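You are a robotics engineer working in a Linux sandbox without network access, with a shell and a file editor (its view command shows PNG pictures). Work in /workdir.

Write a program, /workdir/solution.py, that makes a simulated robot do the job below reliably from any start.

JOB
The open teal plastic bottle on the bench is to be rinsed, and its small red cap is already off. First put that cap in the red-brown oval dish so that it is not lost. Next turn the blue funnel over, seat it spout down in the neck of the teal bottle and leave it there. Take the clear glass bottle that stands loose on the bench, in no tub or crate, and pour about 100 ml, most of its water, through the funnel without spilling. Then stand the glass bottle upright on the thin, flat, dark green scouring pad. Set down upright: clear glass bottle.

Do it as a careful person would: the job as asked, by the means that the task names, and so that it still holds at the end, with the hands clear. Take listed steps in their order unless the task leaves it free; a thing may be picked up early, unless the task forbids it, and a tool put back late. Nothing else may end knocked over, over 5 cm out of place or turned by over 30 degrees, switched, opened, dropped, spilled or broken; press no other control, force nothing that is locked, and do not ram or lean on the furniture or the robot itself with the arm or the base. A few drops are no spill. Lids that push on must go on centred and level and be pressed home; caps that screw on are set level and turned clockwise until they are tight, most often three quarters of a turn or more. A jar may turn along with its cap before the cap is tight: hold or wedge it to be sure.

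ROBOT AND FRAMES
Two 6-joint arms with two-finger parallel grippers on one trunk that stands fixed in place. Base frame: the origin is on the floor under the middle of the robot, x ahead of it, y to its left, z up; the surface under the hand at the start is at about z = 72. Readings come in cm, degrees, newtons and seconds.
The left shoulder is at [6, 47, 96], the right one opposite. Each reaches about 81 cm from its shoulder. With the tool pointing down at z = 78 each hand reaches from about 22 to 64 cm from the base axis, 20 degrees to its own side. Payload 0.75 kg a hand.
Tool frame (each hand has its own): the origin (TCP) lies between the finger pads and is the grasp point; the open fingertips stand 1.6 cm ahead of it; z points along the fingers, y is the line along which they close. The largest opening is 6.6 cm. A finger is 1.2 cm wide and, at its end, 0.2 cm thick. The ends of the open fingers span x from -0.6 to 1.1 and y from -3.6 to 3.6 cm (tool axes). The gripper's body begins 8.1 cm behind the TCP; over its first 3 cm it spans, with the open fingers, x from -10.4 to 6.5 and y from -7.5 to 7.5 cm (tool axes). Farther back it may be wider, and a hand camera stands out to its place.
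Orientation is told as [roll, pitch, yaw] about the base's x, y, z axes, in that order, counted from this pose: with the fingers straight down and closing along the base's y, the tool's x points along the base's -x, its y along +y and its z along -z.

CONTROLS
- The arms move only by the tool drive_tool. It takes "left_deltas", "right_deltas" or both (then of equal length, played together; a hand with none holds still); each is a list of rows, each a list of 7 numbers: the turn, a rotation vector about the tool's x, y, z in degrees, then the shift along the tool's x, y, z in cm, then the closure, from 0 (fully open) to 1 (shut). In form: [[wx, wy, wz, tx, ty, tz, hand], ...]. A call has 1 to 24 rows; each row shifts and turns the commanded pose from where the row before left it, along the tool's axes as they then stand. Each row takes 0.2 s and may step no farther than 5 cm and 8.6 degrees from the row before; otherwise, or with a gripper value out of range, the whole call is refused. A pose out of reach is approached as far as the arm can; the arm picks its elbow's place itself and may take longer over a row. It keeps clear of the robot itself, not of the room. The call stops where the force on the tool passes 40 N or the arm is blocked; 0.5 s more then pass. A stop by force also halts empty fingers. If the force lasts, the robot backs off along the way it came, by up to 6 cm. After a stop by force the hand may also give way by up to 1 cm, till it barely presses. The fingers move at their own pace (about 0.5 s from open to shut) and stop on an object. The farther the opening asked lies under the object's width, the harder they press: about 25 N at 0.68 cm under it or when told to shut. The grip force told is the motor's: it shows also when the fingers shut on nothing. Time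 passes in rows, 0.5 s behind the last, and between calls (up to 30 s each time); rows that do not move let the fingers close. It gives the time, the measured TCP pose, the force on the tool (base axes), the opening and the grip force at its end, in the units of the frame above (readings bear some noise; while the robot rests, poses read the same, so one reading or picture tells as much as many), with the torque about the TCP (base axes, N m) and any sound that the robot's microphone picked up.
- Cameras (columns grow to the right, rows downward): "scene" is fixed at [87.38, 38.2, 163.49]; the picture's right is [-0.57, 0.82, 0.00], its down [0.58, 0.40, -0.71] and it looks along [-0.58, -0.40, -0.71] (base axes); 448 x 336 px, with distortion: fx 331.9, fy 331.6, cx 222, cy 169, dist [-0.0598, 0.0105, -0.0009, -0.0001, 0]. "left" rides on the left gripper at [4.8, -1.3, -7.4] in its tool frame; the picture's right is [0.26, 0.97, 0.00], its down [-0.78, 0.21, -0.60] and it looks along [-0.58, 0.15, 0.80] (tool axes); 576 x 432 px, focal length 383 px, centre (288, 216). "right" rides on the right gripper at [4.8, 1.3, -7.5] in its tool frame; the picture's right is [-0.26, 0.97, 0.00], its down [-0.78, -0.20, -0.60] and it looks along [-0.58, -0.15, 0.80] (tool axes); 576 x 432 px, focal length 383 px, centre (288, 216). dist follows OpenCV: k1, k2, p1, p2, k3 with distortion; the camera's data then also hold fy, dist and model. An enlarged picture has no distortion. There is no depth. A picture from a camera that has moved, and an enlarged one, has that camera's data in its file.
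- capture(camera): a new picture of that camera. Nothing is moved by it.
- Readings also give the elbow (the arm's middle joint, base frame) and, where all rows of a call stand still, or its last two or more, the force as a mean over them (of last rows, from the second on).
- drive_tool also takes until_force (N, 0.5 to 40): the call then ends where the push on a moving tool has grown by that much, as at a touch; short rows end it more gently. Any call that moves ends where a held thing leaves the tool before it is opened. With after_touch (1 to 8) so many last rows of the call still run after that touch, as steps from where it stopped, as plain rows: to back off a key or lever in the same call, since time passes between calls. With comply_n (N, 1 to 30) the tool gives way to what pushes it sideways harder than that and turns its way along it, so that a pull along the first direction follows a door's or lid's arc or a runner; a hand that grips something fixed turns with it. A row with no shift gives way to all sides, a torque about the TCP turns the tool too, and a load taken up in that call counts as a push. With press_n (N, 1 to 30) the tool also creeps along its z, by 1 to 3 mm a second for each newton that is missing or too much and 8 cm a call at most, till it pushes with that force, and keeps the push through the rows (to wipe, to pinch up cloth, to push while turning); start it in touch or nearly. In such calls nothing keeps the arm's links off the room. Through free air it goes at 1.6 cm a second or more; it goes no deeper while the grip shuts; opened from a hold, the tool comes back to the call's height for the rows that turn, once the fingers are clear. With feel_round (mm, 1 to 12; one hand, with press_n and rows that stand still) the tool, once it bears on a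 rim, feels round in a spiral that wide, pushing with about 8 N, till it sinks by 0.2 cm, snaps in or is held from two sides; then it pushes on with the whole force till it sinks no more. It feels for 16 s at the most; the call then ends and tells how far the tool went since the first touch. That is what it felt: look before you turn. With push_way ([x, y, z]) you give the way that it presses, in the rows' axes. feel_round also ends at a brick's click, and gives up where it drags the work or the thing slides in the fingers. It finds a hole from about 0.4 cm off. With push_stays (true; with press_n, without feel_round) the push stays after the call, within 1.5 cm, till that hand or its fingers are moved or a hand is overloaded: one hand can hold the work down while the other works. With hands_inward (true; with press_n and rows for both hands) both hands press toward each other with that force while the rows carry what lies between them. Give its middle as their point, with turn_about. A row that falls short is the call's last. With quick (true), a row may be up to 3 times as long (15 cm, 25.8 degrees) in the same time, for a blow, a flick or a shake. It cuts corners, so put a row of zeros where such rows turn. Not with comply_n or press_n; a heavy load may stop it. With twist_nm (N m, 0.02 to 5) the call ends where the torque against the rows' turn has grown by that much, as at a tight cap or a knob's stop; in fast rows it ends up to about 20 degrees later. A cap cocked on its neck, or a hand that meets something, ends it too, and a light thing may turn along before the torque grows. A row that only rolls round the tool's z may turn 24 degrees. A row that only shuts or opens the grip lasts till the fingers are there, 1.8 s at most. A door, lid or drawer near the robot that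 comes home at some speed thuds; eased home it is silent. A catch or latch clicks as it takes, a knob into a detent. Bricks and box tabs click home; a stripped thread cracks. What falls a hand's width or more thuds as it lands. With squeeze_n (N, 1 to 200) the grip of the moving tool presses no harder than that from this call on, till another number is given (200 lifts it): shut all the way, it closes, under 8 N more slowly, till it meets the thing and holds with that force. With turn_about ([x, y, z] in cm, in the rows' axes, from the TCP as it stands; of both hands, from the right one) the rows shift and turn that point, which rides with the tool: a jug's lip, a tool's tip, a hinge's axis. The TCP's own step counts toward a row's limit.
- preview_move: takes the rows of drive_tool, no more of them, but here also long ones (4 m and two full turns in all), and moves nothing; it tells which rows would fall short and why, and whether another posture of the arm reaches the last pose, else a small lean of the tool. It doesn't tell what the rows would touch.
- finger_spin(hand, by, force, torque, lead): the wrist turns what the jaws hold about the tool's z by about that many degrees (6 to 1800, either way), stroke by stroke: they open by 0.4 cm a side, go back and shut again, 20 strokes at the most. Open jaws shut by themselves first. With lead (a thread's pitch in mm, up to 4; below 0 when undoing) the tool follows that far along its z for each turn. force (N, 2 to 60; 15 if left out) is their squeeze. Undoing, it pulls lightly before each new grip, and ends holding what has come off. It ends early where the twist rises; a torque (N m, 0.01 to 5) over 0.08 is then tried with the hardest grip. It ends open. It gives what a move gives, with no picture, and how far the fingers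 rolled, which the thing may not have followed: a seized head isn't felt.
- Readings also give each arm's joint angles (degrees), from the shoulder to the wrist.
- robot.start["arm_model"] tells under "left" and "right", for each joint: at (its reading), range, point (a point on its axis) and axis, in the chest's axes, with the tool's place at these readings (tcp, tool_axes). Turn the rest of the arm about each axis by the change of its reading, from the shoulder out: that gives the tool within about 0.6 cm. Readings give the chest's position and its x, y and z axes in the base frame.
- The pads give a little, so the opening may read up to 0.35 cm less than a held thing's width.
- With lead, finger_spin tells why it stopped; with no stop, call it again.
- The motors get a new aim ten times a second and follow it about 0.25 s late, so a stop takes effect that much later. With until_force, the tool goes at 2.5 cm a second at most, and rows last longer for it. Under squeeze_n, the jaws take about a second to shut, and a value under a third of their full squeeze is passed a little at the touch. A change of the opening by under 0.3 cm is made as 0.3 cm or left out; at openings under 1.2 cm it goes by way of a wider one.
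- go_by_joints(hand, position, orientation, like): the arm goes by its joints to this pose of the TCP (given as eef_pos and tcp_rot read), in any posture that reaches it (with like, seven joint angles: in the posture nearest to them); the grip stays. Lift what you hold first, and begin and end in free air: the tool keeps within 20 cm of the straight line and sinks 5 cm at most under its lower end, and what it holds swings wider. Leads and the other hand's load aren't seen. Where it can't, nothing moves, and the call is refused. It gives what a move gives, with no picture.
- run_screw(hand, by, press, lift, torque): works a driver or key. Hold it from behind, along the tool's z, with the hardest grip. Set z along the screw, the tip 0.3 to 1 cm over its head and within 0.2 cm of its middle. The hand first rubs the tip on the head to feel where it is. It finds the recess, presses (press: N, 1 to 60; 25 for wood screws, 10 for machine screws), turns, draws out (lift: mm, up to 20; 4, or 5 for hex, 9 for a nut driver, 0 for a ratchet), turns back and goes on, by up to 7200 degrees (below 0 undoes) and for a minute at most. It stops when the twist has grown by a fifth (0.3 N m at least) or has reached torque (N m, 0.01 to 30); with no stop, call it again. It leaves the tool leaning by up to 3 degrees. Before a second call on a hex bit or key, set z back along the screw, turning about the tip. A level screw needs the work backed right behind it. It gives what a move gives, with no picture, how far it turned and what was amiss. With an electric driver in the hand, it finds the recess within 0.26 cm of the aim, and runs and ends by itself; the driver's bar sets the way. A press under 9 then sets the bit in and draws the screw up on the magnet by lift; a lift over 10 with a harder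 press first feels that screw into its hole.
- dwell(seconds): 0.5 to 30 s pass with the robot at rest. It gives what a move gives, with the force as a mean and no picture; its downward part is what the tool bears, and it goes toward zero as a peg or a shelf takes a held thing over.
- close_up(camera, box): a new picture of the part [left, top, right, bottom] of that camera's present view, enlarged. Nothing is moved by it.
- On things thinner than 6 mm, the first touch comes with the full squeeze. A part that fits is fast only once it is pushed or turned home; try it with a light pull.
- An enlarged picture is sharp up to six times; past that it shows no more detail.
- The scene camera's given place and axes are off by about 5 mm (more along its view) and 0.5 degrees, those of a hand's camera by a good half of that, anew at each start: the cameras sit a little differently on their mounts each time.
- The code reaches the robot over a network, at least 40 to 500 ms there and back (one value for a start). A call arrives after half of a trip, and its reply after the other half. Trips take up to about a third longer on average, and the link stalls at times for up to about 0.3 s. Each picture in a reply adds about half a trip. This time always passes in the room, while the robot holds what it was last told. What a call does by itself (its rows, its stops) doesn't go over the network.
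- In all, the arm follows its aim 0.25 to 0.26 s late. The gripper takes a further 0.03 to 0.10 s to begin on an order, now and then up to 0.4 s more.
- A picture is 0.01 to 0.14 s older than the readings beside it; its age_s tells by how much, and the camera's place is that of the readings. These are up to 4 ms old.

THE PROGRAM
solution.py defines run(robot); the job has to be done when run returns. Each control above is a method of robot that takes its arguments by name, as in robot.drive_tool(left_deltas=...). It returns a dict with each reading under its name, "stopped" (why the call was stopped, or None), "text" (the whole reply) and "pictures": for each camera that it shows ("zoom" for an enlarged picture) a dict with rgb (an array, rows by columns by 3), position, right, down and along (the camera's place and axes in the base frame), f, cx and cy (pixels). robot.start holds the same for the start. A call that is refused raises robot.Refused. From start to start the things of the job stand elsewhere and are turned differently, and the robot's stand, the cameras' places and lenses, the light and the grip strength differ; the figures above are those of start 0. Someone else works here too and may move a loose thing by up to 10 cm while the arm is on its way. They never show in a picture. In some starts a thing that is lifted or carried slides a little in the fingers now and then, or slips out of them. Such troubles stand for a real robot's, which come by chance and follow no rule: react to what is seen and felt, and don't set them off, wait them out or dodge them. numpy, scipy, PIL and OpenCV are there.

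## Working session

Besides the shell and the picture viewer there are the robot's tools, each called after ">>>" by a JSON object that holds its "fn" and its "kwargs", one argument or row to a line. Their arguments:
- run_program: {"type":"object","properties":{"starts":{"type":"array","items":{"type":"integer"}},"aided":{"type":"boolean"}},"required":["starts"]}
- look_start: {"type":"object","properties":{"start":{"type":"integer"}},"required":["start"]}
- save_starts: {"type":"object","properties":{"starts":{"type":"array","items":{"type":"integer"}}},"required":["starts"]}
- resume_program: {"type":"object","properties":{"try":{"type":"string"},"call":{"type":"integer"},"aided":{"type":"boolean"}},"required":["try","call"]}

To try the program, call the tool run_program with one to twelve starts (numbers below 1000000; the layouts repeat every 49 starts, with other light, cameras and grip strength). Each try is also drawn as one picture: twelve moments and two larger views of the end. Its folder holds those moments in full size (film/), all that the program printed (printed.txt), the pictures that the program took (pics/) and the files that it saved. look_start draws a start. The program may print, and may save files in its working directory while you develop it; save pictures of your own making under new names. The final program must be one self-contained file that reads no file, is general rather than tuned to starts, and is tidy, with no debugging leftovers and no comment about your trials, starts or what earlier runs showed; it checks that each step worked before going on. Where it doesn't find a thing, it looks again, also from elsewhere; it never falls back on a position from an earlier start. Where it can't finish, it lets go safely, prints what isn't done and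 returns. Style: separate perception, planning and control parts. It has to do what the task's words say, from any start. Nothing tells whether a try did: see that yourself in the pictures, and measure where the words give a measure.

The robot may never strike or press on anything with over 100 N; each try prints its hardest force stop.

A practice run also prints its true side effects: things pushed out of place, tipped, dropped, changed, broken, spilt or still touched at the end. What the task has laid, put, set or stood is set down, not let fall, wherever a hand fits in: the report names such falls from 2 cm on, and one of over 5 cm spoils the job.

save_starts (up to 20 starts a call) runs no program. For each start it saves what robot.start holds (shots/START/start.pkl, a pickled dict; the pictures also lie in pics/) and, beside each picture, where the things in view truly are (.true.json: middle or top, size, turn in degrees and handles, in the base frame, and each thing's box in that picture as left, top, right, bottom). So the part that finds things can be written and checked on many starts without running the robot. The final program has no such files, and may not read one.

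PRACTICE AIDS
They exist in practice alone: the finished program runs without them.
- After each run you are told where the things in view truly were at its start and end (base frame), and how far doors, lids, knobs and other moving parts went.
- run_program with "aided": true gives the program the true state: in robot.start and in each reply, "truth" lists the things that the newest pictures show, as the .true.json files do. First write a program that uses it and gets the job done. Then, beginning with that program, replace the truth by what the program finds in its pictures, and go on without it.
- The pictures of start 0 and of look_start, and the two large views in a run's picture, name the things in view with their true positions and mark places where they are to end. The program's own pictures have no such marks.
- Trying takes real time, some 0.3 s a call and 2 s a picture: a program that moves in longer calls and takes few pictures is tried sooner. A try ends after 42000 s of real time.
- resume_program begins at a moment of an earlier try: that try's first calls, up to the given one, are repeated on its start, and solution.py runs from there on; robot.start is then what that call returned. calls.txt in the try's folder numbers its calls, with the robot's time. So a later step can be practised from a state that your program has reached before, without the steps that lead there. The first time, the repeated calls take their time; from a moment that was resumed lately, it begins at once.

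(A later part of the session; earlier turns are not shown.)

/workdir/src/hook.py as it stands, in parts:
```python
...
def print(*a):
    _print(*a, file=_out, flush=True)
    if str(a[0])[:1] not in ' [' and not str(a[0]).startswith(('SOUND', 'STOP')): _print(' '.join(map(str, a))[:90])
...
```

View /workdir/runs/048_start332/film.png

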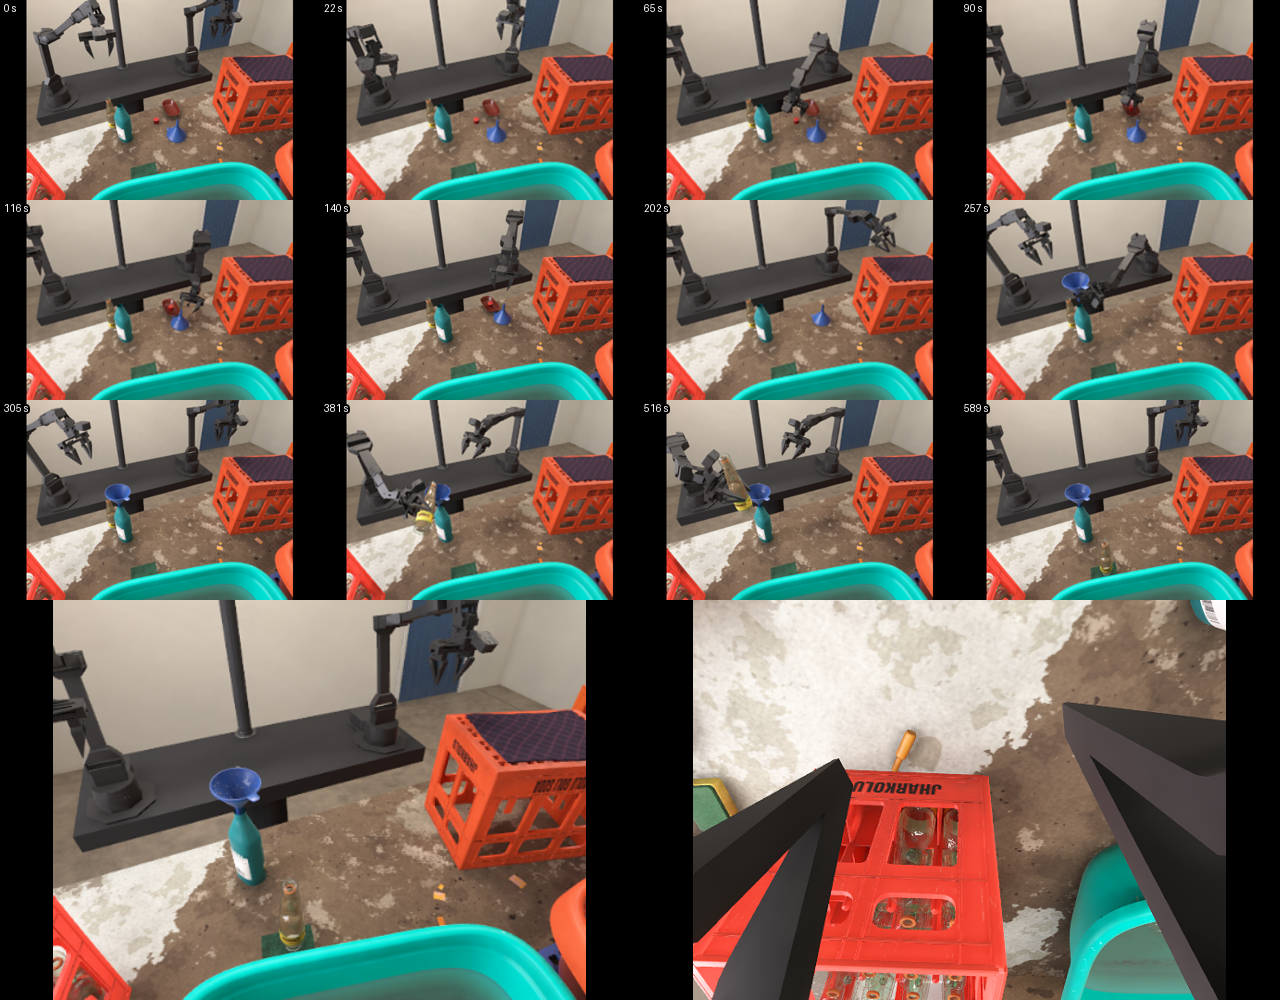

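```bash
cd /workdir && cat multi.py; ls runs/048_start332/pics | head -40; cat src/see.py
```

```text
# usage: multi.py cols scale plain|fit RUN:ids RUN:ids ...
from dev import *
ims=[];labs=[]
for a in sys.argv[4:]:
    run,ids=a.split(':'); Vs=views(run)
    for i in map(int,ids.split(',')):
        V=Vs[i]; ims.append(overlay(mkview(V),[] if sys.argv[3]=='plain' else [(BYNAME[n],T if T is not None else E) for _,n,T,_,E in V['seen'] if (T is not None or E is not None and sys.argv[3]=='exp') and n in BYNAME],shade=False)); labs.append(f"{run[-3:]} {i} {V['cam']}")
sheet(ims,'tmp/a.png',int(sys.argv[1]),float(sys.argv[2]),labs)
000_left.json
000_left.png
000_right.json
000_right.png
000_scene.json
000_scene.png
002_left.json
002_left.png
005_right.json
005_right.png
007_left.json
007_left.png
010_right.json
010_right.png
011_scene.json
011_scene.png
014_left.json
014_left.png
016_right.json
016_right.png
019_left.json
019_left.png
021_right.json
021_right.png
025_left.json
025_left.png
030_left.json
030_left.png
034_left.json
034_left.png
037_left.json
037_left.png
052_left.json
052_left.png
055_left.json
055_left.png
056_left.json
056_left.png
068_left.json
068_left.png
def ring(height, a, b=None, squareness=2.0, count=48):
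    """Points on a level circle, ellipse or rounded rectangle with the half axes a and b."""
    t = np.linspace(0, 2 * np.pi, count, endpoint=False)
    c, s = np.cos(t), np.sin(t)
    x, y = np.sign(c) * np.abs(c) ** (2 / squareness), np.sign(s) * np.abs(s) ** (2 / squareness)
    return np.c_[a * x, (a if b is None else b) * y, np.full(count, float(height))]


def solid(*rings):
    """A convex body, given by its level sections."""
    return np.vstack([ring(*r) for r in rings])


def horizon(points, eye):
    """Corners of a convex body's outline as seen from `eye`, and the outward normals of the edges that follow them."""
    d = points - eye
    d /= np.linalg.norm(d, axis=1, keepdims=True)
    middle = unit(d.mean(0))
    u = unit(np.cross(middle, [0.3, 0.5, 0.81]))
    flat = np.c_[d @ u, d @ np.cross(middle, u)] / np.maximum(d @ middle, 0.02)[:, None]
    order = cv2.convexHull((flat * 1000).astype(np.float32), returnPoints=False)[:, 0]
    normals = np.cross(d[order], np.roll(d[order], -1, 0))
    normals /= np.linalg.norm(normals, axis=1, keepdims=True) + 1e-15
    return points[order], normals * -np.sign(normals @ middle)[:, None]


class Patch:
    """A region of one colour: the union of some convex bodies."""

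    def __init__(self, colour, *bodies):
        self.colour, self.bodies = colour, bodies

    def outline(self, T, eye, count):
        """About `count` points spread along the outline, and the outward directions there."""
        hulls = [horizon(apply(T, body), eye) for body in self.bodies]
        runs = [np.r_[0, np.cumsum(np.linalg.norm(np.cross(np.roll(p, -1, 0) - p, p - eye), axis=1))] for p, _ in hulls]
        step = sum(run[-1] for run in runs) / count
        points, normals = [], []
        for k, ((corners, outward), run) in enumerate(zip(hulls, runs)):
            at = np.interp(np.arange(0, run[-1], step), run, np.arange(len(run)))
            edge = np.minimum(at.astype(int), len(corners) - 1)
            p = corners[edge] + (at - edge)[:, None] * (np.roll(corners, -1, 0) - corners)[edge]
            beside = p + 0.08 * outward[edge] - eye
            free = np.ones(len(p), bool)
            for _, other in hulls[:k] + hulls[k + 1:]:
                free &= (beside @ other.T).max(1) > 0
            points.append(p[free])
            normals.append(outward[edge][free])
        return np.vstack(points), np.vstack(normals)


class Band(Patch):
    """The near half of a strip round a cylinder: a label on clear glass. Unless it is `whole`, it has no lower edge."""

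    def __init__(self, colour, radius, low, high, whole=True):
        super().__init__(colour)
        self.radius, self.low, self.high, self.whole = radius, low, high, whole

    def outline(self, T, eye, count):
        x, y, _ = apply(inverse(T), eye)
        facing, half = np.arctan2(y, x), np.arccos(min(self.radius / np.hypot(x, y), 0.99))
        around = facing + half * np.linspace(-0.75, 0.75, count // 4)
        upward = np.linspace(self.low + 0.3, self.high - 0.3, count // 4)
        borders = [(around, self.high, 1), (facing + half, upward, 0), (facing - half, upward, 0)]
        points, edges, ways = [], [], []
        for a, heights, up in borders + [(around, self.low, -1)] * self.whole:
            a, heights = np.broadcast_arrays(a, heights)
            out = np.c_[np.cos(a), np.sin(a), 0 * a]
            points.append(self.radius * out + heights[:, None] * UP)
            edges.append(np.cross(UP, out) if up else 0 * out + UP)
            ways.append(0 * out + up * UP if up else out)
        points, edges, ways = apply(T, np.vstack(points)), np.vstack(edges) @ T[:3, :3].T, np.vstack(ways) @ T[:3, :3].T
        normals = np.cross(edges, points - eye)
        normals /= np.linalg.norm(normals, axis=1, keepdims=True)
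        return points, normals * np.sign(np.sum(normals * ways, 1))[:, None]


class Thing:
    """What the program knows of a thing. Its frame lies in the middle of its foot, z up.

    `patch` is how it looks and `balls` the room that it takes. `yaws` are the turns in which to search for it,
    and `enough` is the share of its outline that has to be seen."""

    def __init__(self, name, patch, balls, height, yaws=(0,), enough=0.55, mass=0.0):
        self.name, self.patch, self.balls, self.height = name, patch, np.array(balls, float), height
        self.yaws, self.enough, self.mass = yaws, enough, mass


def balls_round(height, a, b, radius, count):
    return [(*p, radius) for p in ring(height, a, b, count=count)]


def balls_upright(*heights_and_radii):
    return [(0, 0, height, radius) for height, radius in heights_and_radii]


RED = Colour((-14, -8, 7, 11), (100, 135), (35, 55))
RED_BROWN = Colour((-2, 3, 14, 19), (80, 115), (20, 35))
BLUE = Colour((200, 210, 250, 262), (25, 55))
TEAL = Colour((156, 166, 196, 206), (30, 60), (8, 16), too_vivid=(185, 235))
DARK_GREEN = Colour((100, 118, 163, 172), (30, 50))
YELLOW_GREEN = Colour((35, 41, 120, 135), (85, 125), (30, 50))
PALE_YELLOW_GREEN = Colour((29, 36, 125, 140), (35, 65), (25, 40))
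CUSHION = Colour((230, 245, 345, 355), (20, 40), (5, 12))
GEAR_COLOURS = Colour((-20, -10, 20, 26), (140, 170)), Colour((140, 150, 240, 250), (130, 160))

CAP = Thing("red cap", Patch(RED, solid((0, 1.77), (2.6, 1.64), (2.8, 1.54))),
            balls=[(0, 0, 1.4, 2.0)], height=2.8, enough=0.72)
DISH = Thing("oval dish", Patch(RED_BROWN, solid((0, 6.8, 3.4, 2.8), (2.8, 8.4, 4.8, 2.8))),
             balls=balls_round(1.7, 7.4, 4.0, 1.3, 16), height=3.0, yaws=range(0, 180, 20))
FUNNEL = Thing("funnel", Patch(BLUE, solid((0, 5.75), (0.7, 5.75)), solid((0.7, 5.42), (7.56, 0.78)),
                               solid((7.56, 0.78), (12.5, 0.57))),
               balls=balls_round(0.9, 4.8, 4.8, 1.1, 12) + balls_upright((2.6, 3.4), (6, 1.6), (9, 0.9), (11.8, 0.7)),
               height=12.5)
BOTTLE = Thing("teal bottle", Patch(TEAL, solid((0, 4.1, 3.2, 2.6), (0.8, 4.4, 3.5, 2.6), (16.4, 4.4, 3.5, 2.6),
                                                (17.9, 3.75, 3.1, 2.6), (22.3, 1.73)),
                                    solid((22.3, 1.73), (23.1, 1.51)), solid((23.1, 1.51), (24.5, 1.51))),
               balls=balls_upright(*product((3, 6, 9, 12, 15), [4.6]), (19.5, 3.0), (22.5, 2.0), (24.8, 1.9)),
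               height=24.5, yaws=(0, 45, 90, 135))
GLASS = Thing("glass bottle", Band(YELLOW_GREEN, 2.95, 3.1, 6.66),
              balls=balls_upright(*product((2.5, 5, 7.5, 10, 13, 16), [3.2]), (19, 2.2), (21.5, 1.9)),
              height=22.8, enough=0.42, mass=0.5)
PAD = Thing("scouring pad", Patch(DARK_GREEN, solid((0, 6.25, 4.4, 30), (0.5, 6.25, 4.4, 30))),
            balls=[(0, 0, 0, 0.5)], height=0.5, yaws=range(0, 180, 20), enough=0.68)
THINGS = (BOTTLE, GLASS, FUNNEL, DISH, CAP, PAD)


def finger_bodies(gap):
    """The two fingers as convex bodies in the tool's frame."""
    corners = np.array([(-0.3, 0, 1.7), (1.15, 0, 1.7), (-0.3, 0.35, 1.7), (1.15, 0.35, 1.7),
                        (-1.3, 0, -4), (2.6, 0, -4), (-1.3, 2.4, -4), (2.6, 2.4, -4), (-1.6, 0, -7), (2.6, 0, -7)])
    return [(corners + [0, gap / 2 - 0.08, 0]) * [1, side, 1] for side in (1, -1)]


class Sighting:
    """A thing's pose as one view shows it; `support` is the share of its outline in view that lies on an edge."""

    def __init__(self, T, view, support, in_view):
        self.T, self.view, self.support, self.in_view = T, view, support, in_view
        self.range = np.linalg.norm(T[:3, 3] - view.eye)
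        self.doubt = (1.3 if view.hand is None else 0.4 + 0.05 * self.range) / np.clip(support * in_view / 0.6, 0.5, 1.0)


def search(view, thing, places, turns, keep):
    """The likeliest poses among these places and turns, by the thing's colour inside and outside its outline."""
    likeness = view.likeness(thing.patch.colour)
    tiles = np.round((places - places.mean(0)) / 12.0)
    found = []
    for tile in np.unique(tiles, axis=0):
        here = places[np.all(tiles == tile, axis=1)]
        for R in turns:
            points, normals = thing.patch.outline(pose(R, here.mean(0)), view.eye, 64)
            points, middle = points - here.mean(0), points.mean(0) - here.mean(0)
            tinted = view.sample(likeness, here[:, None] + (points[::4] + middle) / 2).mean(1)
            tinted += view.sample(likeness, here[:, None] + (points - 0.4 * normals)[::2]).mean(1)
            some = here[tinted > 0.1]
            if len(some):
                at = some[:, None] + points
                shown = view.sample(view.open, at)
                inner, outer = view.sample(likeness, at - 0.4 * normals), view.sample(likeness, at + 0.7 * normals)
                core = view.sample(likeness, (at + some[:, None] + middle) / 2)
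                score = np.sum(shown * (0.8 * inner + 0.2 * core - 0.7 * outer), 1) / (shown.sum(1) + 0.15 * len(points))
                found.append((score.max(), pose(R, some[score.argmax()])))
    best = []
    for score, T in sorted(found, key=lambda a: -a[0]):
        if score > 0.12 and len(best) < keep and all(distance(T, other)[0] > 4 for other in best):
            best.append(T)
    return best


def edges_near(view, colour, points, normals, reach):
    """How far along the normals (pixels) the colour ends, and how clearly."""
    scale = np.linalg.norm(points - view.eye, axis=1) / view.f
    step = max(0.25, reach / 12)
    width = max(3, round(1.5 / step))
    t = step * np.arange(-12 - width, 13 + width)
    line = points[:, None] + normals[:, None] * (scale[:, None] * t)[..., None]
    total = np.cumsum(view.sample(view.likeness(colour), line), 1)
    inner = (total[:, width:-width] - total[:, :-2 * width]) / width
    outer = (total[:, 2 * width:] - total[:, width:-width]) / width
    t = t[width:-width]
    shown = view.sample(view.open, line)
    shown = shown[:, :-2 * width] * shown[:, 2 * width:] > 0.98
    strength = (inner - outer) * shown
    best = np.argmax(strength * (1 - 0.4 * (t / reach) ** 2), 1)
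    rows = np.arange(len(points))
    if reach > 3:
        return t[best] + step / 2, strength[rows, best]
    rgb = view.sample(view.smooth, line)
    contrast = np.linalg.norm(rgb[:, width + 2:2 - width] - rgb[:, width - 2:-2 - width], axis=-1)
    sharp = np.argmax(contrast * (np.abs(t - t[best][:, None]) < 2.1), 1)
    return t[sharp], strength[rows, best]


def fit(view, thing, start, slack=(3.0, 1.5, 4.0), reach=1.5):
    """Fit a thing's outline to a view. `slack` is how far it may be from `start`: across and along its axis (cm), and in tilt."""
    T, middle = start, [0, 0, thing.height / 2]
    (across, along, tilt), axes = slack, start[:3, :3]
    prior = 1 / np.array([across, across, along, *np.radians([tilt, tilt, 30.0 if len(thing.yaws) > 1 else 0.01])])
    widest = reach * view.f / np.linalg.norm(apply(T, middle) - view.eye)
    for pixels in [r for r in (48, 24, 24, 12, 12, 6, 6) if r < max(1.5 * widest, 7)] + [3, 3]:
        centre = apply(T, middle)
        points, normals = thing.patch.outline(T, view.eye, 160)
        offset, strength = edges_near(view, thing.patch.colour, points, normals, pixels)
        gain = view.f / np.linalg.norm(points - view.eye, axis=1)
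        J = (np.c_[normals @ axes, np.cross(points - centre, normals) @ axes] * gain[:, None])[strength > 0.3]
        e, shown = offset[strength > 0.3], view.shows(points)
        if len(e) < 8:
            return Sighting(T, view, 0.0, shown.mean())
        moved = np.r_[(centre - apply(start, middle)) @ axes, np.radians(rotvec(axes.T @ T[:3, :3]))]
        x = np.zeros(6)
        for spread in (pixels, pixels / 2, pixels / 3, pixels / 4, pixels / 4):
            w = 0.1 / (pixels / 4) ** 2 / (1 + ((e - J @ x) / spread) ** 2)
            x = np.linalg.solve(J.T @ (J * w[:, None]) + np.diag(prior ** 2), J.T @ (w * e) - prior ** 2 * moved)
        R = axes @ from_rotvec(np.degrees(moved[3:] + x[3:]))
        T = pose(R, centre + axes @ x[:3] - R @ middle)
    tolerance = 1.2 + 0.04 * np.linalg.norm(J[:, :3], axis=1)
    return Sighting(T, view, np.sum(np.abs(e - J @ x) < tolerance) / max(shown.sum(), 1), shown.mean())


def spot(view, thing, places):
    """A sighting of a thing that stands on the bench at one of the places, or None."""
    slack = (3.0, 0.6, 1.0) if view.hand is None else (3.0, 2.0, 4.0)
    seen = [fit(view, thing, T, slack) for T in search(view, thing, places, [about_z(yaw) for yaw in thing.yaws], 3)]
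    seen = [s for s in seen if s.support > thing.enough and s.in_view > 0.55 and abs(s.T[2, 3] - BENCH) < 1.5 + 0.07 * s.range]
    return max(seen, key=lambda s: s.support, default=None)


def track(view, thing, T, spread, tilt=4.0):
    """A sighting of a thing within about `spread` cm of where it is expected, or None."""
    steps = np.linspace(-spread, spread, 17)
    across = np.stack(np.meshgrid(steps, steps), -1).reshape(-1, 2) @ view.frame[:3, :2].T
    along = spread * unit(T[:3, 3] - view.eye)
    starts = [start for depth in (0, -0.6, 0.6)
              for start in search(view, thing, T[:3, 3] + depth * along + across, [T[:3, :3]], 1)]
    seen = [fit(view, thing, start, (spread, spread, tilt), reach) for start in starts + [T] for reach in (0.5, 1.2)]
    seen = [s for s in seen if s.support > 0.45 and s.in_view > 0.1 and distance(s.T, T)[0] < 2 * spread + 0.03 * s.range]
    return max(seen, key=lambda s: s.support - 0.02 * distance(s.T, T)[0] / spread, default=None)


def near_wall(view, T, radius, heights, angles):
    """A table of points on a cylinder about the z axis of T, in that frame; the angles count from the side facing the camera."""
    x, y, _ = apply(inverse(T), view.eye)
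    z, angle = np.meshgrid(heights, np.arctan2(y, x) + angles, indexing="ij")
    return np.stack([radius * np.cos(angle), radius * np.sin(angle), z], -1)


def slide_seen(view, thing, T, gap):
    """How far a held thing has slid towards its foot since it was at T, or None if that cannot be seen.

    It shows in where the glass bottle's label or the funnel's spout ends. The cap has no room to slide."""
    slides = np.arange(4.5, -4.5, -0.025)
    if thing is GLASS:
        strip, lines = near_wall(view, T, GLASS.patch.radius, GLASS.patch.high - slides, np.linspace(-0.7, 0.7, 40)), 40
    elif thing is FUNNEL:
        strip, lines = near_wall(view, T, 0.57, FUNNEL.height - slides, 0.0) + np.linspace([0, -1.2, 0], [0, 1.2, 0], 25), 5
        slides -= 2.2 * (gap - 1.62)  # the gap tells how deep the spout lies between the fingers, which shifts its picture
    else:
        return 0.0
    colour = np.sort(view.sample(view.likeness(thing.patch.colour), apply(T, strip)), 1)[:, -lines:].mean(1)
    total = np.cumsum(colour)
    edge = (total[12:-24] - total[:-36]) / 12 - (total[36:] - total[12:-24]) / 24
    return slides[12 + edge.argmax()] if edge.max() > 0.4 else None


def glass_offset(view, T):
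    """By how much the held glass bottle lies off the pose T, in that frame, as the top of its label shows."""
    hem = Thing(GLASS.name, Band(PALE_YELLOW_GREEN, GLASS.patch.radius, 5.2, GLASS.patch.high, whole=False), GLASS.balls, 15.6)
    seen = max((fit(view, hem, T, (0.5, 0.5, 0.1), reach) for reach in (0.15, 0.3, 0.6)), key=lambda s: s.support)
    return (inverse(T) @ seen.T)[:3, 3]


Offset = namedtuple("Offset", "vector pairs")


def offset_between(views, first, second, spread):
    """From a point on one thing to a point on another, each given as (thing, expected pose, point), by the views that show both.

    The error in a camera's place cancels in this, and so does its tilt where the teal bottle shows the vertical.
    Returns the offset with each such view's two sightings, or None."""
    weight, total, pairs, plumb = np.zeros((3, 3)), np.zeros(3), [], second[0] is BOTTLE
    for view in views:
        a = track(view, *first[:2], spread, tilt=6.0)
        b = track(view, *second[:2], spread, tilt=0.5 if plumb and view.hand is None else 6.0)
        if a and b and (b.support > 0.6 or not plumb):
            level = turn_onto(b.T[:3, 2], UP) if plumb else np.eye(3)
            start, end = apply(a.T, first[2]), apply(b.T, second[2])
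            ray = level @ unit(end - view.eye)
            W = min(a.support, b.support) ** 2 * (np.eye(3) - (1 - (5 / b.range) ** 2) * np.outer(ray, ray))
            weight, total = weight + W, total + W @ level @ (end - start)
            pairs.append((a, b))
    return Offset(np.linalg.solve(weight, total), pairs) if pairs else None


def parallax(offset):
    """The widest angle between the views that went into an offset."""
    rays = np.array([unit(seen.T[:3, 3] - seen.view.eye) for seen, _ in offset.pairs])
    return np.degrees(np.arccos(min(np.abs(rays @ rays.T).min(), 1.0)))


def righting(offset):
    """The turn that sets the first thing of an offset upright, if two clear views agree on how it leans."""
    axes = [seen.T[:3, 2] for seen, _ in offset.pairs if seen.support > 0.7]
    agreed = len(axes) == 2 and np.linalg.norm(axes[0] - axes[1]) < 0.11
    return turn_onto(unit(np.mean(axes, 0)), UP) if agreed else np.eye(3)


def cap_in_dish(view, dish):
    """A sighting of the cap on the floor of the dish, against which it stands out by its brightness alone, or None."""
    floor = apply(dish, np.vstack([ring(0.5, a, a / 2) for a in (2, 4, 6)]))
    dark = np.median(view.sample(view.hsv[2], floor[:, None])[view.shows(floor)]) if view.shows(floor).any() else 255.0
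    bright = Colour((-14, -8, 12, 16), (80, 110), (1.2 * dark, 1.45 * dark))
    top = Thing(CAP.name, Patch(bright, solid((2.6, 1.64), (2.8, 1.56))), CAP.balls, CAP.height)
    places = apply(dish, bench_grid((-6, 6.1), (-3, 3.1), 0.4).reshape(-1, 3) + (0.4 - BENCH) * UP)
    seen = [fit(view, top, T, (1.0, 0.7, 4.0), 0.5) for T in search(view, top, places, [dish[:3, :3]], 2)]
    return max((s for s in seen if s.support > 0.45 and s.in_view > 0.5), key=lambda s: s.support, default=None)


def bench_grid(xs, ys, step):
    """A table of points on the bench."""
    return np.stack(np.meshgrid(np.arange(*xs, step), np.arange(*ys, step), BENCH, indexing="ij"), -1)[:, :, 0]


def find_clutter(views, cells, poses):
    """The bench cells that every view of them shows covered by crates or tubs, which are large and strongly coloured.

    `poses` are those of the job's things. As rims overhang, all that lies well beyond these things counts as covered too."""
    seen, bare = np.zeros(cells.shape[:2], bool), np.zeros(cells.shape[:2], bool)
    for view in views:
        for thing, T in poses.items():
            view.screen(apply(T, np.vstack(thing.patch.bodies or [solid((0, 3), (thing.height, 2))])), 8 if view.hand else 3)
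        gear = np.zeros_like(view.open)
        for colour in GEAR_COLOURS:
            vivid = cv2.morphologyEx(np.uint8(view.likeness(colour) * view.open > 0.5), cv2.MORPH_OPEN, np.ones((3, 3), np.uint8))
            for contour in cv2.findContours(vivid, cv2.RETR_EXTERNAL, cv2.CHAIN_APPROX_SIMPLE)[0]:
                if cv2.contourArea(cv2.convexHull(contour)) > (0.06 * view.f) ** 2:
                    cv2.fillConvexPoly(gear, cv2.convexHull(contour), 1.0)
        shown, covered = view.shows(cells), view.sample(gear, cells) > 0.5
        seen |= shown & covered
        bare |= shown & ~covered & (view.sample(cv2.blur(view.likeness(CUSHION), (9, 9)), cells) < 0.2)
    for T in poses.values():
        bare |= np.linalg.norm(cells - T[:3, 3], axis=-1) < 10
    taken = cv2.morphologyEx(np.uint8(seen & ~bare & (cells[..., 0] > BENCH_EDGE)), cv2.MORPH_OPEN, np.ones((3, 3), np.uint8))
    _, blobs = cv2.connectedComponents(taken)
    return taken * (np.bincount(blobs.ravel()) > 25)[blobs] | (cells[..., 0] > max(T[0, 3] for T in poses.values()) + 10)
```

```bash
cd /workdir && python multi.py 4 0.7 plain 048_start332:20,21,22,23,24,25,27,28,29,30,31,32 && python - <<'E'
from PIL import Image
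ims=[Image.open(f'/workdir/runs/048_start332/film/{n}.png') for n in ('03_90s','04_116s','05_140s','06_202s')]
print(ims[0].size)
W,H=ims[0].size
s=Image.new('RGB',(2*W,2*H))
for k,i in enumerate(ims): s.paste(i,((k%2)*W,(k//2)*H))
s.save('/workdir/tmp/b.png')
E
```

```text
(640, 400)
```

View /workdir/tmp/a.png

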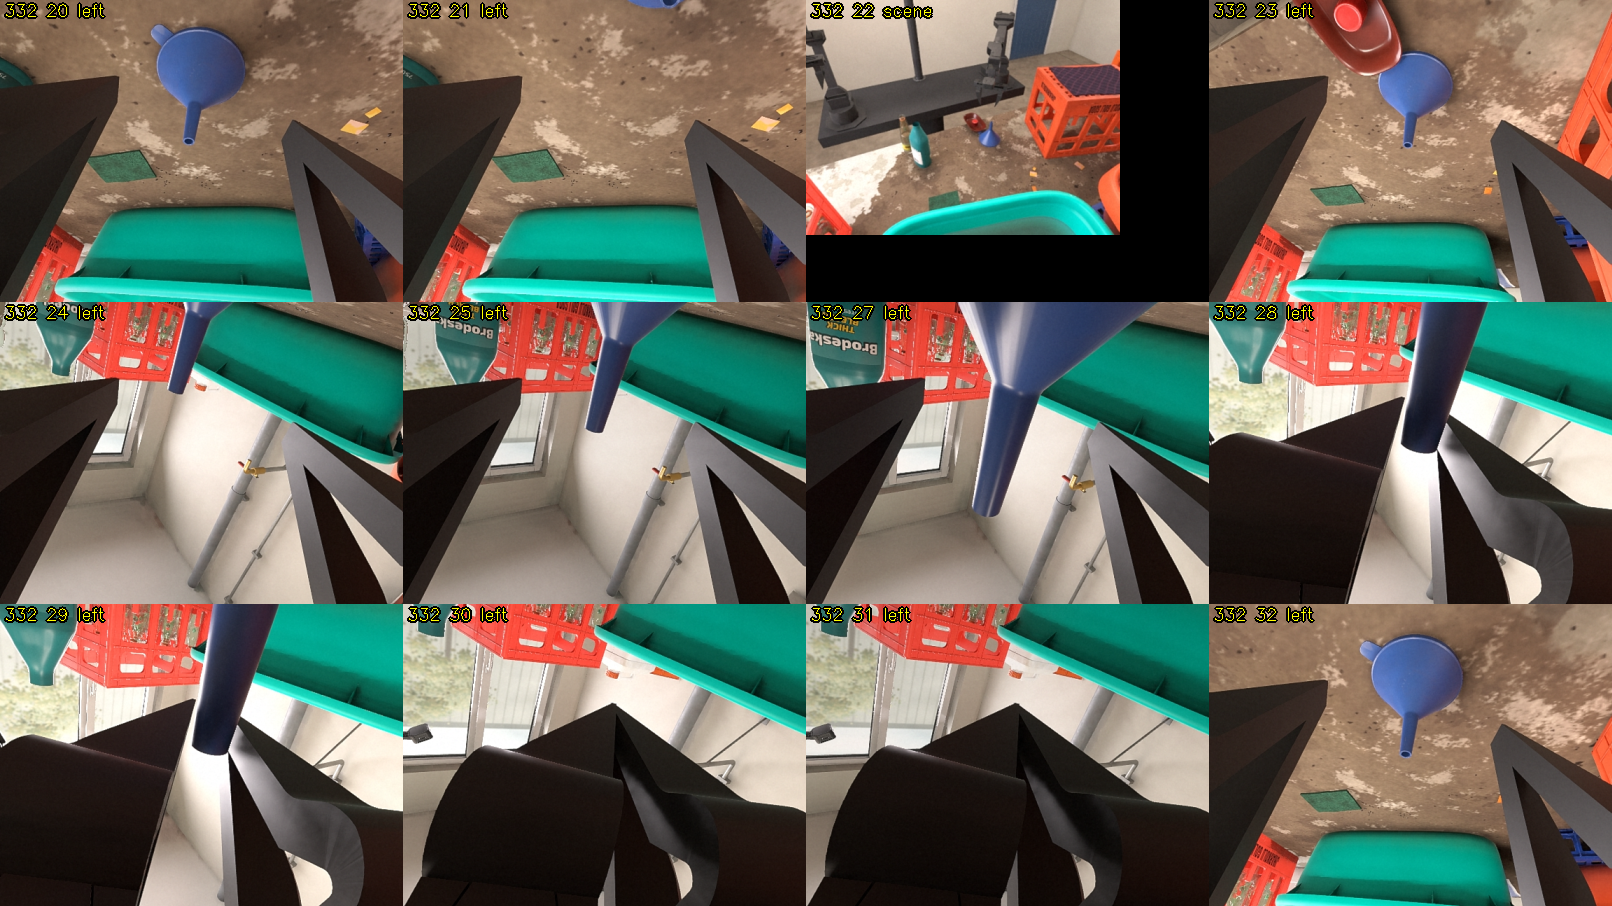

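View /workdir/tmp/b.png

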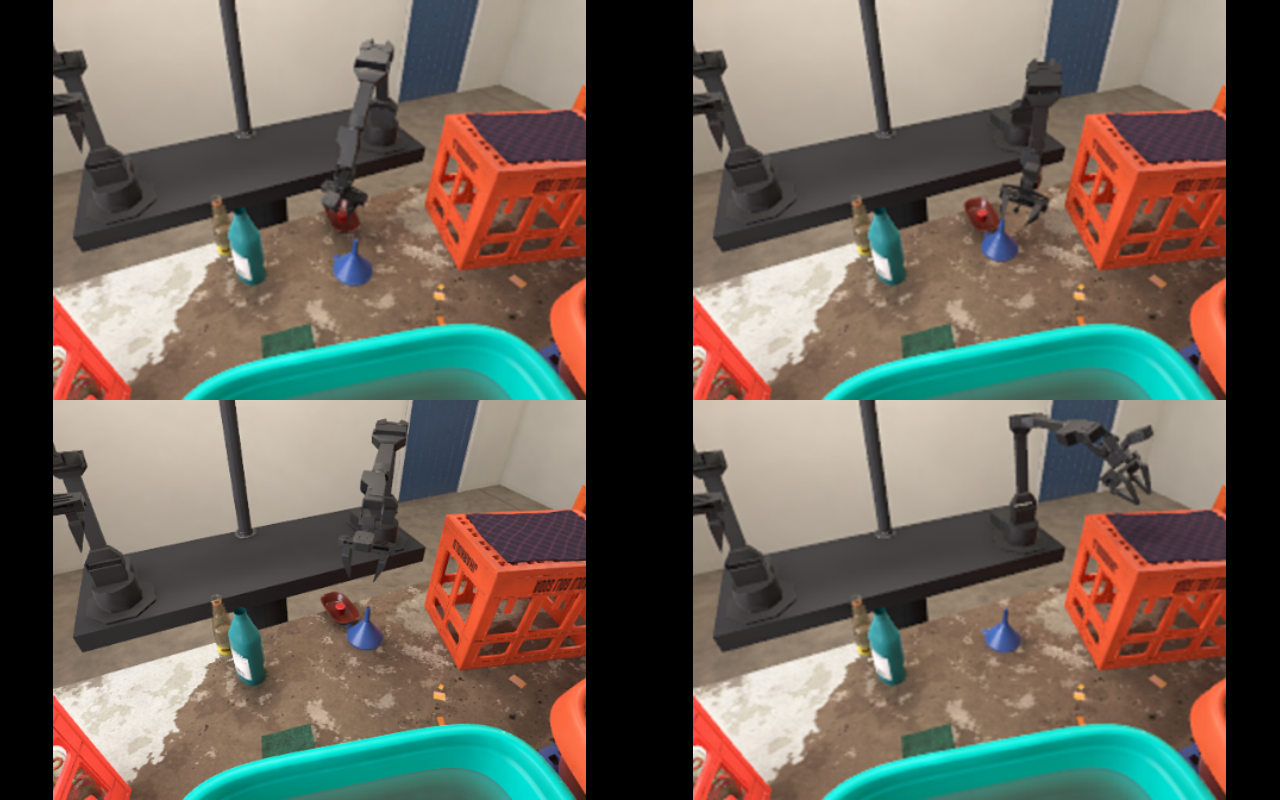

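```bash
cd /workdir && awk '/stand_glass/{f=1} f' runs/048_start323/trace.txt | cut -c1-210 | head -150
```

```text
[388s c206] stand_glass
[388s c206] find_anew teal bottle
  v61 c207 scene spot teal bottle: [49.19 -5.14 71.94] ax [0. 0. 1.] sup 0.68 vis 1.00 
  v61 c207 scene spot oval dish: [23.27 39.68 72.01] ax [0. 0. 1.] sup 0.93 vis 1.00 
  v61 c207 scene spot scouring pad: [60.32 -2.87 72.21] ax [-0.  0.  1.] sup 0.99 vis 1.00 
  plan left 0.8 [  0. -11.  78.   0. 112.   0.] [41.6 46.  44.5 37.3 16.4] 0.0s
  v62 c209 in hand glass bottle: height 7.44 slide -0.0 gap 5.22
  plan right None 0.1s
[393s c209] hand_over glass bottle right 
  plan right 9.7 [ 50.  36. 100. -71. -46.  45.] [ 5.3 39.4  8.3 11.4 31.6] 0.1s
  plan right None 0.9s
  plan left 21.5 [  20.   42.  114.   91.   68. -155.] [10.4 46.   4.4 14.3 19.5] 1.4s
  plan left 21.3 [  18.   49.   97.   68.   80. -146.] [12.5 46.   4.4 17.1 17.9] 1.4s
  plan left 21.4 [  23.   47.  101.   73.   77. -148.] [11.8 46.   4.4 14.1 21.1] 1.4s
  plan left 21.7 [  26.   41.  118.   98.   66. -158.] [10.8 46.   4.4 11.3 23.2] 1.5s
[393s c209] set_down right 
  v63 c210 in hand glass bottle: height 7.44 slide -0.05 gap 5.22
  plan right 9.7 [ 50.  36. 100. -71. -46.  44.] [ 5.2 39.4  8.3 11.4 31.6] 0.1s
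  v64 c213 in hand glass bottle: height 7.39 slide 0.05 gap 5.22
  SINK left 5.61 foot z 73.6 z/Fz 86.4/3 85.9/3 85.1/2 84.1/4 83.5/4 82.7/4 81.9/4 81.0/6 81.0/10 81.0/12 81.0/-2
[427s c224] let_go right    
  plan right 2.5 [  0. -11.  78.   0. 112.   0.] [37.  46.  44.5 37.3 20.2] 0.0s
  plan right None 1.0s
  plan left 21.4 [  20.   45.  108.   80.   72. -151.] [10.9 46.   4.4 15.  19.4] 1.5s
[445s c230] pick left glass bottle
[445s c230] inspect left glass bottle
  plan left 0.8 [ 61.  -6. 118.  -0.  53.   2.] [11.8 46.  22.3 11.7 38.9] 0.2s
  v65 c232 left spot teal bottle: [49.95 -5.47 71.06] ax [-0.05 -0.06  1.  ] sup 0.62 vis 1.00 
  v65 c232 left spot glass bottle: [34.73  4.26 70.57] ax [-0.04 -0.05  1.  ] sup 0.77 vis 1.00 
  plan left 21.2 [  20.   42.  115.   91.   68. -156.] [10.1 46.   4.4 14.  19.4] 1.4s
[460s c233] close_in left glass bottle   
  v66 c235 left track glass bottle: [31.45  2.71 72.18] ax [-0.03  0.01  1.  ] sup 1.00 vis 0.96 
  v67 c239 left track glass bottle: [32.06  2.27 72.32] ax [-0.03  0.01  1.  ] sup 0.97 vis 1.00 
  v68 c242 left track glass bottle: [32.45  2.23 72.16] ax [-0.04  0.01  1.  ] sup 0.88 vis 0.80 
  v69 c253 in hand glass bottle: height 7.75 slide None gap 5.21
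  plan left 15.9 [  32.   42.   78.  105.   27. -117.] [ 5.2 46.   8.8 27.4 10.5] 0.2s
[488s c253] line_up left glass bottle 
  plan left 15.9 [  32.   42.   78.  105.   27. -117.] [ 5.2 46.   8.8 27.4 10.5] 0.1s
  v70 c255 in hand glass bottle: height 11.00 slide None gap 5.21
  plan right 2.0 [ 26.  29.  73.  21.  63. -56.] [ 2.8 14.4 21.7 32.5 12.3] 0.2s
  v71 c257 right track glass bottle: [57.65  7.9  83.17] ax [-0.05  0.03  1.  ] sup 0.78 vis 1.00 
  v71 c257 right track scouring pad: [62.09 -3.06 74.86] ax [-0.    0.02  1.  ] sup 0.91 vis 1.00 
  v72 c258 scene track glass bottle: NONE
  v72 c258 scene track scouring pad: [60.82 -3.35 71.85] ax [ 0.02 -0.    1.  ] sup 0.72 vis 1.00 
  OFFSET glass bottle -> scouring pad [  4.44 -10.95  -7.81] expected [ 3.12 -7.93 -8.51]
  RIGHTING [0. 0. 0.]
  v73 c263 in hand glass bottle: height 11.00 slide None gap 5.21
  v74 c264 right track glass bottle: [63.29 -0.41 79.79] ax [-0.07  0.06  1.  ] sup 0.96 vis 1.00 
  v74 c264 right track scouring pad: [61.97 -3.18 75.  ] ax [0.   0.03 1.  ] sup 0.91 vis 1.00 
  v75 c265 scene track glass bottle: NONE
  v75 c265 scene track scouring pad: [60.76 -1.31 75.2 ] ax [-0.13 -0.03  0.99] sup 0.52 vis 1.00 
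  OFFSET glass bottle -> scouring pad [-1.32 -2.76 -4.29] expected [-0.33 -2.45 -3.91]
The left arm stopped: a pose is out of reach.
[518s c270] recover 
STOP 271 stopped in row 6 (left hand): the force on the tool passed its limit at 40  ('left', [61.04, -4.23, 82.72], [3.4, -3.4, -1.8], [37.4, 68.2, 0.0, 44.3, 86.9, 21.2, -94.5])
[520s c271] stand_glass
[520s c271] find_anew teal bottle
  v76 c272 scene spot oval dish: [23.32 39.7  72.07] ax [0.01 0.   1.  ] sup 0.92 vis 1.00 
  plan right 1.0 [  0. -11.  78.   0. 112.   0.] [37.  46.  44.5 37.3 20.2] 0.0s
  v77 c274 in hand glass bottle: height 11.00 slide None gap 5.21
  plan left None 0.0s
[526s c274] hand_over glass bottle left 
  plan left 9.0 [  39.   45.   73.   65.   93. -122.] [ 7.6 46.   8.3 11.8 22.5] 0.2s
  plan right 21.5 [ 50.  38. 132. -22. -60.   4.] [ 9.9 46.   4.4  3.4 32.5] 1.9s
  plan right 25.0 [ 49.  39. 126. -35. -58.   9.] [10.  46.   4.4  3.8 32.2] 1.7s
  plan right 18.1 [ 41.  38. 128. -54. -61.  12.] [11.  46.   4.4  4.5 28.7] 1.7s
  plan right 16.9 [ 40.  37. 135. -42. -64.   6.] [11.6 46.   4.4  3.8 29.9] 1.2s
[526s c274] set_down left 
  v78 c275 in hand glass bottle: height 11.00 slide None gap 5.21
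  plan left 9.0 [  39.   45.   73.   65.   93. -122.] [ 7.6 46.   8.3 11.8 22.5] 0.2s
STOP 276 stopped in row 6 (left hand): the force on the tool passed its limit at 40  ('left', [59.99, -3.08, 82.61], [-16.9, 12.8, 7.3], [37.1, 64.0, 0.0, 50.8, 83.0, 21.8, -90.7])
  OFFPATH left [ 37.  68.  44.  87.  21. -94.] -> [[35.0, 5.0, 98.0, 68.0, 26.0, -75.0], [34.0, 18.0, 95.0, 63.0, 99.0, -119.0], [39.0, 45.0, 73.0, 65.0, 93.0, -122.0]] got [ 37.  64.  51.  83.  22. -91.] off [
The left arm stopped: stopped in row 6 (left hand): the force on the tool passed its limit at 40 N (the readings are from after the stop); the commanded pose is now the measured one.
[535s c276] recover 
STOP 277 stopped in row 6 (left hand): the force on the tool passed its limit at 40  ('left', [59.7, -2.79, 82.71], [-7.9, 7.3, 3.8], [37.1, 62.7, 0.0, 54.1, 91.3, 21.3, -99.5])
[537s c277] stand_glass
[537s c277] find_anew teal bottle
  v79 c278 scene spot oval dish: [23.26 39.69 72.01] ax [ 0. -0.  1.] sup 0.94 vis 1.00 
  v80 c279 in hand glass bottle: height 11.00 slide None gap 5.21
  plan left None 0.0s
[537s c279] hand_over glass bottle left 
  plan left 8.9 [  39.   45.   73.   65.   93. -122.] [ 7.6 46.   8.3 11.8 22.5] 0.2s
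  plan right 21.5 [ 50.  38. 132. -22. -60.   4.] [ 9.9 46.   4.4  3.4 32.5] 1.9s
  plan right 25.0 [ 49.  39. 126. -35. -58.   9.] [10.  46.   4.4  3.8 32.2] 1.7s
  plan right 18.1 [ 41.  38. 128. -54. -61.  12.] [11.  46.   4.4  4.5 28.7] 1.8s
  plan right 16.9 [ 40.  37. 135. -42. -64.   6.] [11.6 46.   4.4  3.8 29.9] 1.3s
[537s c279] set_down left 
  v81 c280 in hand glass bottle: height 11.00 slide None gap 5.21
  plan left 8.9 [  39.   45.   73.   65.   93. -122.] [ 7.6 46.   8.3 11.8 22.5] 0.2s
STOP 281 stopped in row 6 (left hand): the force on the tool passed its limit at 40  ('left', [58.31, -1.57, 82.69], [-17.0, 13.4, 6.8], [36.8, 58.7, 0.0, 60.3, 87.7, 22.1, -96.0])
  OFFPATH left [  37.   63.   54.   91.   21. -100.] -> [[34.0, 2.0, 101.0, 62.0, 28.0, -69.0], [39.0, 45.0, 73.0, 65.0, 93.0, -122.0], [39.0, 45.0, 73.0, 65.0, 93.0, -122.0]] got [ 37.  59.  60.  88.  22. -96.
The left arm stopped: stopped in row 6 (left hand): the force on the tool passed its limit at 40 N (the readings are from after the stop); the commanded pose is now the measured one.
[548s c281] recover 
STOP 282 stopped in row 6 (left hand): the force on the tool passed its limit at 40  ('left', [57.94, -1.28, 82.7], [-2.2, 1.9, 0.1], [37.0, 57.6, 0.0, 63.8, 98.4, 21.8, -107.2])
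[550s c282] stand_glass
[550s c282] find_anew teal bottle
  v82 c283 scene spot oval dish: [23.26 39.71 72.01] ax [ 0. -0.  1.] sup 0.94 vis 1.00 
  v83 c284 in hand glass bottle: height 11.00 slide None gap 5.21
  plan left None 0.0s
[550s c284] hand_over glass bottle left 
  plan left 8.8 [  39.   45.   73.   65.   93. -122.] [ 7.6 46.   8.3 11.8 22.5] 0.2s
  plan right 21.5 [ 50.  38. 132. -22. -60.   4.] [ 9.9 46.   4.4  3.4 32.5] 1.7s
  plan right 25.0 [ 49.  39. 126. -35. -58.   9.] [10.  46.   4.4  3.8 32.2] 1.8s
  plan right 18.1 [ 41.  38. 128. -54. -61.  12.] [11.  46.   4.4  4.5 28.7] 1.7s
  plan right 16.9 [ 40.  37. 135. -42. -64.   6.] [11.6 46.   4.4  3.8 29.9] 1.4s
[550s c284] set_down left 
  v84 c285 in hand glass bottle: height 11.00 slide None gap 5.21
  plan left 8.8 [  39.   45.   73.   65.   93. -122.] [ 7.6 46.   8.3 11.8 22.5] 0.2s
  v85 c288 in hand glass bottle: height 11.00 slide None gap 5.2
  SINK left 3.34 foot z 71.3 z/Fz 91.4/0 90.5/0 89.7/1 88.9/1 88.2/1 87.3/-0 86.3/2 85.8/1 85.1/2 84.1/3 83.4/3 82.4/3 82.4/9 82.4/16 82.3/-5
[589s c303] let_go left    
  plan left 1.6 [  0. -11.  78.   0. 112.   0.] [41.6 46.  44.5 37.3 16.4] 0.0s
  plan right 18.8 [ 44.  38. 132. -39. -61.   7.] [10.9 46.   4.4  3.7 30.8] 1.9s
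  plan left None 0.5s
[604s c309] pick right glass bottle
[604s c309] inspect right glass bottle
  plan right 0.9 [ 68.   7. 103.  -2.  56.   9.] [11.9 44.6 22.2 11.6 40.9] 0.2s
  v86 c311 right spot glass bottle: [32.07  6.14 72.83] ax [-0.03 -0.02  1.  ] sup 0.86 vis 1.00 
  plan right 22.4 [ 47.  39. 128. -36. -58.   9.] [10.1 46.   4.4  3.9 31.7] 1.7s
[619s c312] close_in right glass bottle   
  v87 c314 right track glass bottle: [31.7   3.55 74.33] ax [-0.08 -0.04  1.  ] sup 0.97 vis 1.00 
  v88 c317 right track glass bottle: [32.    3.57 74.3 ] ax [-0.08 -0.05  1.  ] sup 0.88 vis 1.00 
  v89 c320 right track glass bottle: [32.08  3.63 74.01] ax [-0.08 -0.05  1.  ] sup 0.97 vis 0.74 
  v90 c330 in hand glass bottle: height 7.76 slide 0.45 gap 5.32
  plan right 12.7 [ 19.  42.  84. -85. -47.  59.] [ 4.7 46.   9.1 28.3  7.8] 0.2s
[643s c330] line_up right glass bottle 
  plan right 12.7 [ 19.  42.  84. -85. -47.  59.] [ 4.7 46.   9.1 28.3  7.8] 0.2s
  v91 c333 in hand glass bottle: height 8.21 slide 0.02 gap 5.29
  plan left 2.3 [ 32.  31.  62.  18.  69. -46.] [ 8.4 19.4 25.5 32.2 14.9] 0.2s
  v92 c335 left track glass bottle: [ 57.42 -13.73  76.96] ax [ 0.07 -0.06  1.  ] sup 0.88 vis 1.00 
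  v92 c335 left track scouring pad: [60.35 -2.22 68.45] ax [-0.08  0.01  1.  ] sup 0.85 vis 0.72 
  v93 c336 scene track glass bottle: [ 58.33 -16.17  77.96] ax [0.06 0.04 1.  ] sup 0.66 vis 1.00 
  v93 c336 scene track scouring pad: [60.32 -0.5  75.72] ax [-0.12 -0.04  0.99] sup 0.88 vis 1.00 
  OFFSET glass bottle -> scouring pad [ 1.6  13.64 -4.85] expected [ 3.07  8.24 -7.85]
  plan left 1.0 [  0. -11.  78.   0. 112.   0.] [41.6 46.  44.5 37.3 16.4] 0.0s
  plan right None 0.1s
Trying again: the way to the scouring pad is blocked.
[662s c337] stand_glass
[662s c337] find_anew teal bottle
  v94 c338 scene spot teal bottle: [49.21 -5.21 71.87] ax [0. 0. 1.] sup 0.63 vis 1.00 
  v94 c338 scene spot oval dish: [23.29 39.71 72.04] ax [0. 0. 1.] sup 0.93 vis 1.00 
  v94 c338 scene spot scouring pad: [59.81 -2.31 72.2 ] ax [-0.  0.  1.] sup 0.99 vis 1.00 
  v95 c339 in hand glass bottle: height 8.23 slide 0.02 gap 5.29
  plan right None 0.1s
[662s c339] hand_over glass bottle right 
  plan right 8.5 [ 50.  35. 100. -72. -45.  46.] [ 5.6 39.7  8.3 11.8 31.6] 0.1s
  plan right None 0.9s
  plan left 19.2 [  20.   42.  114.   91.   68. -155.] [10.4 46.   4.4 14.3 19.5] 1.6s
  plan left 19.0 [  18.   49.   97.   68.   80. -146.] [12.5 46.   4.4 17.1 17.9] 1.3s
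  plan left 19.0 [  23.   47.  101.   73.   77. -148.] [11.9 46.   4.4 14.1 21.1] 1.3s
```

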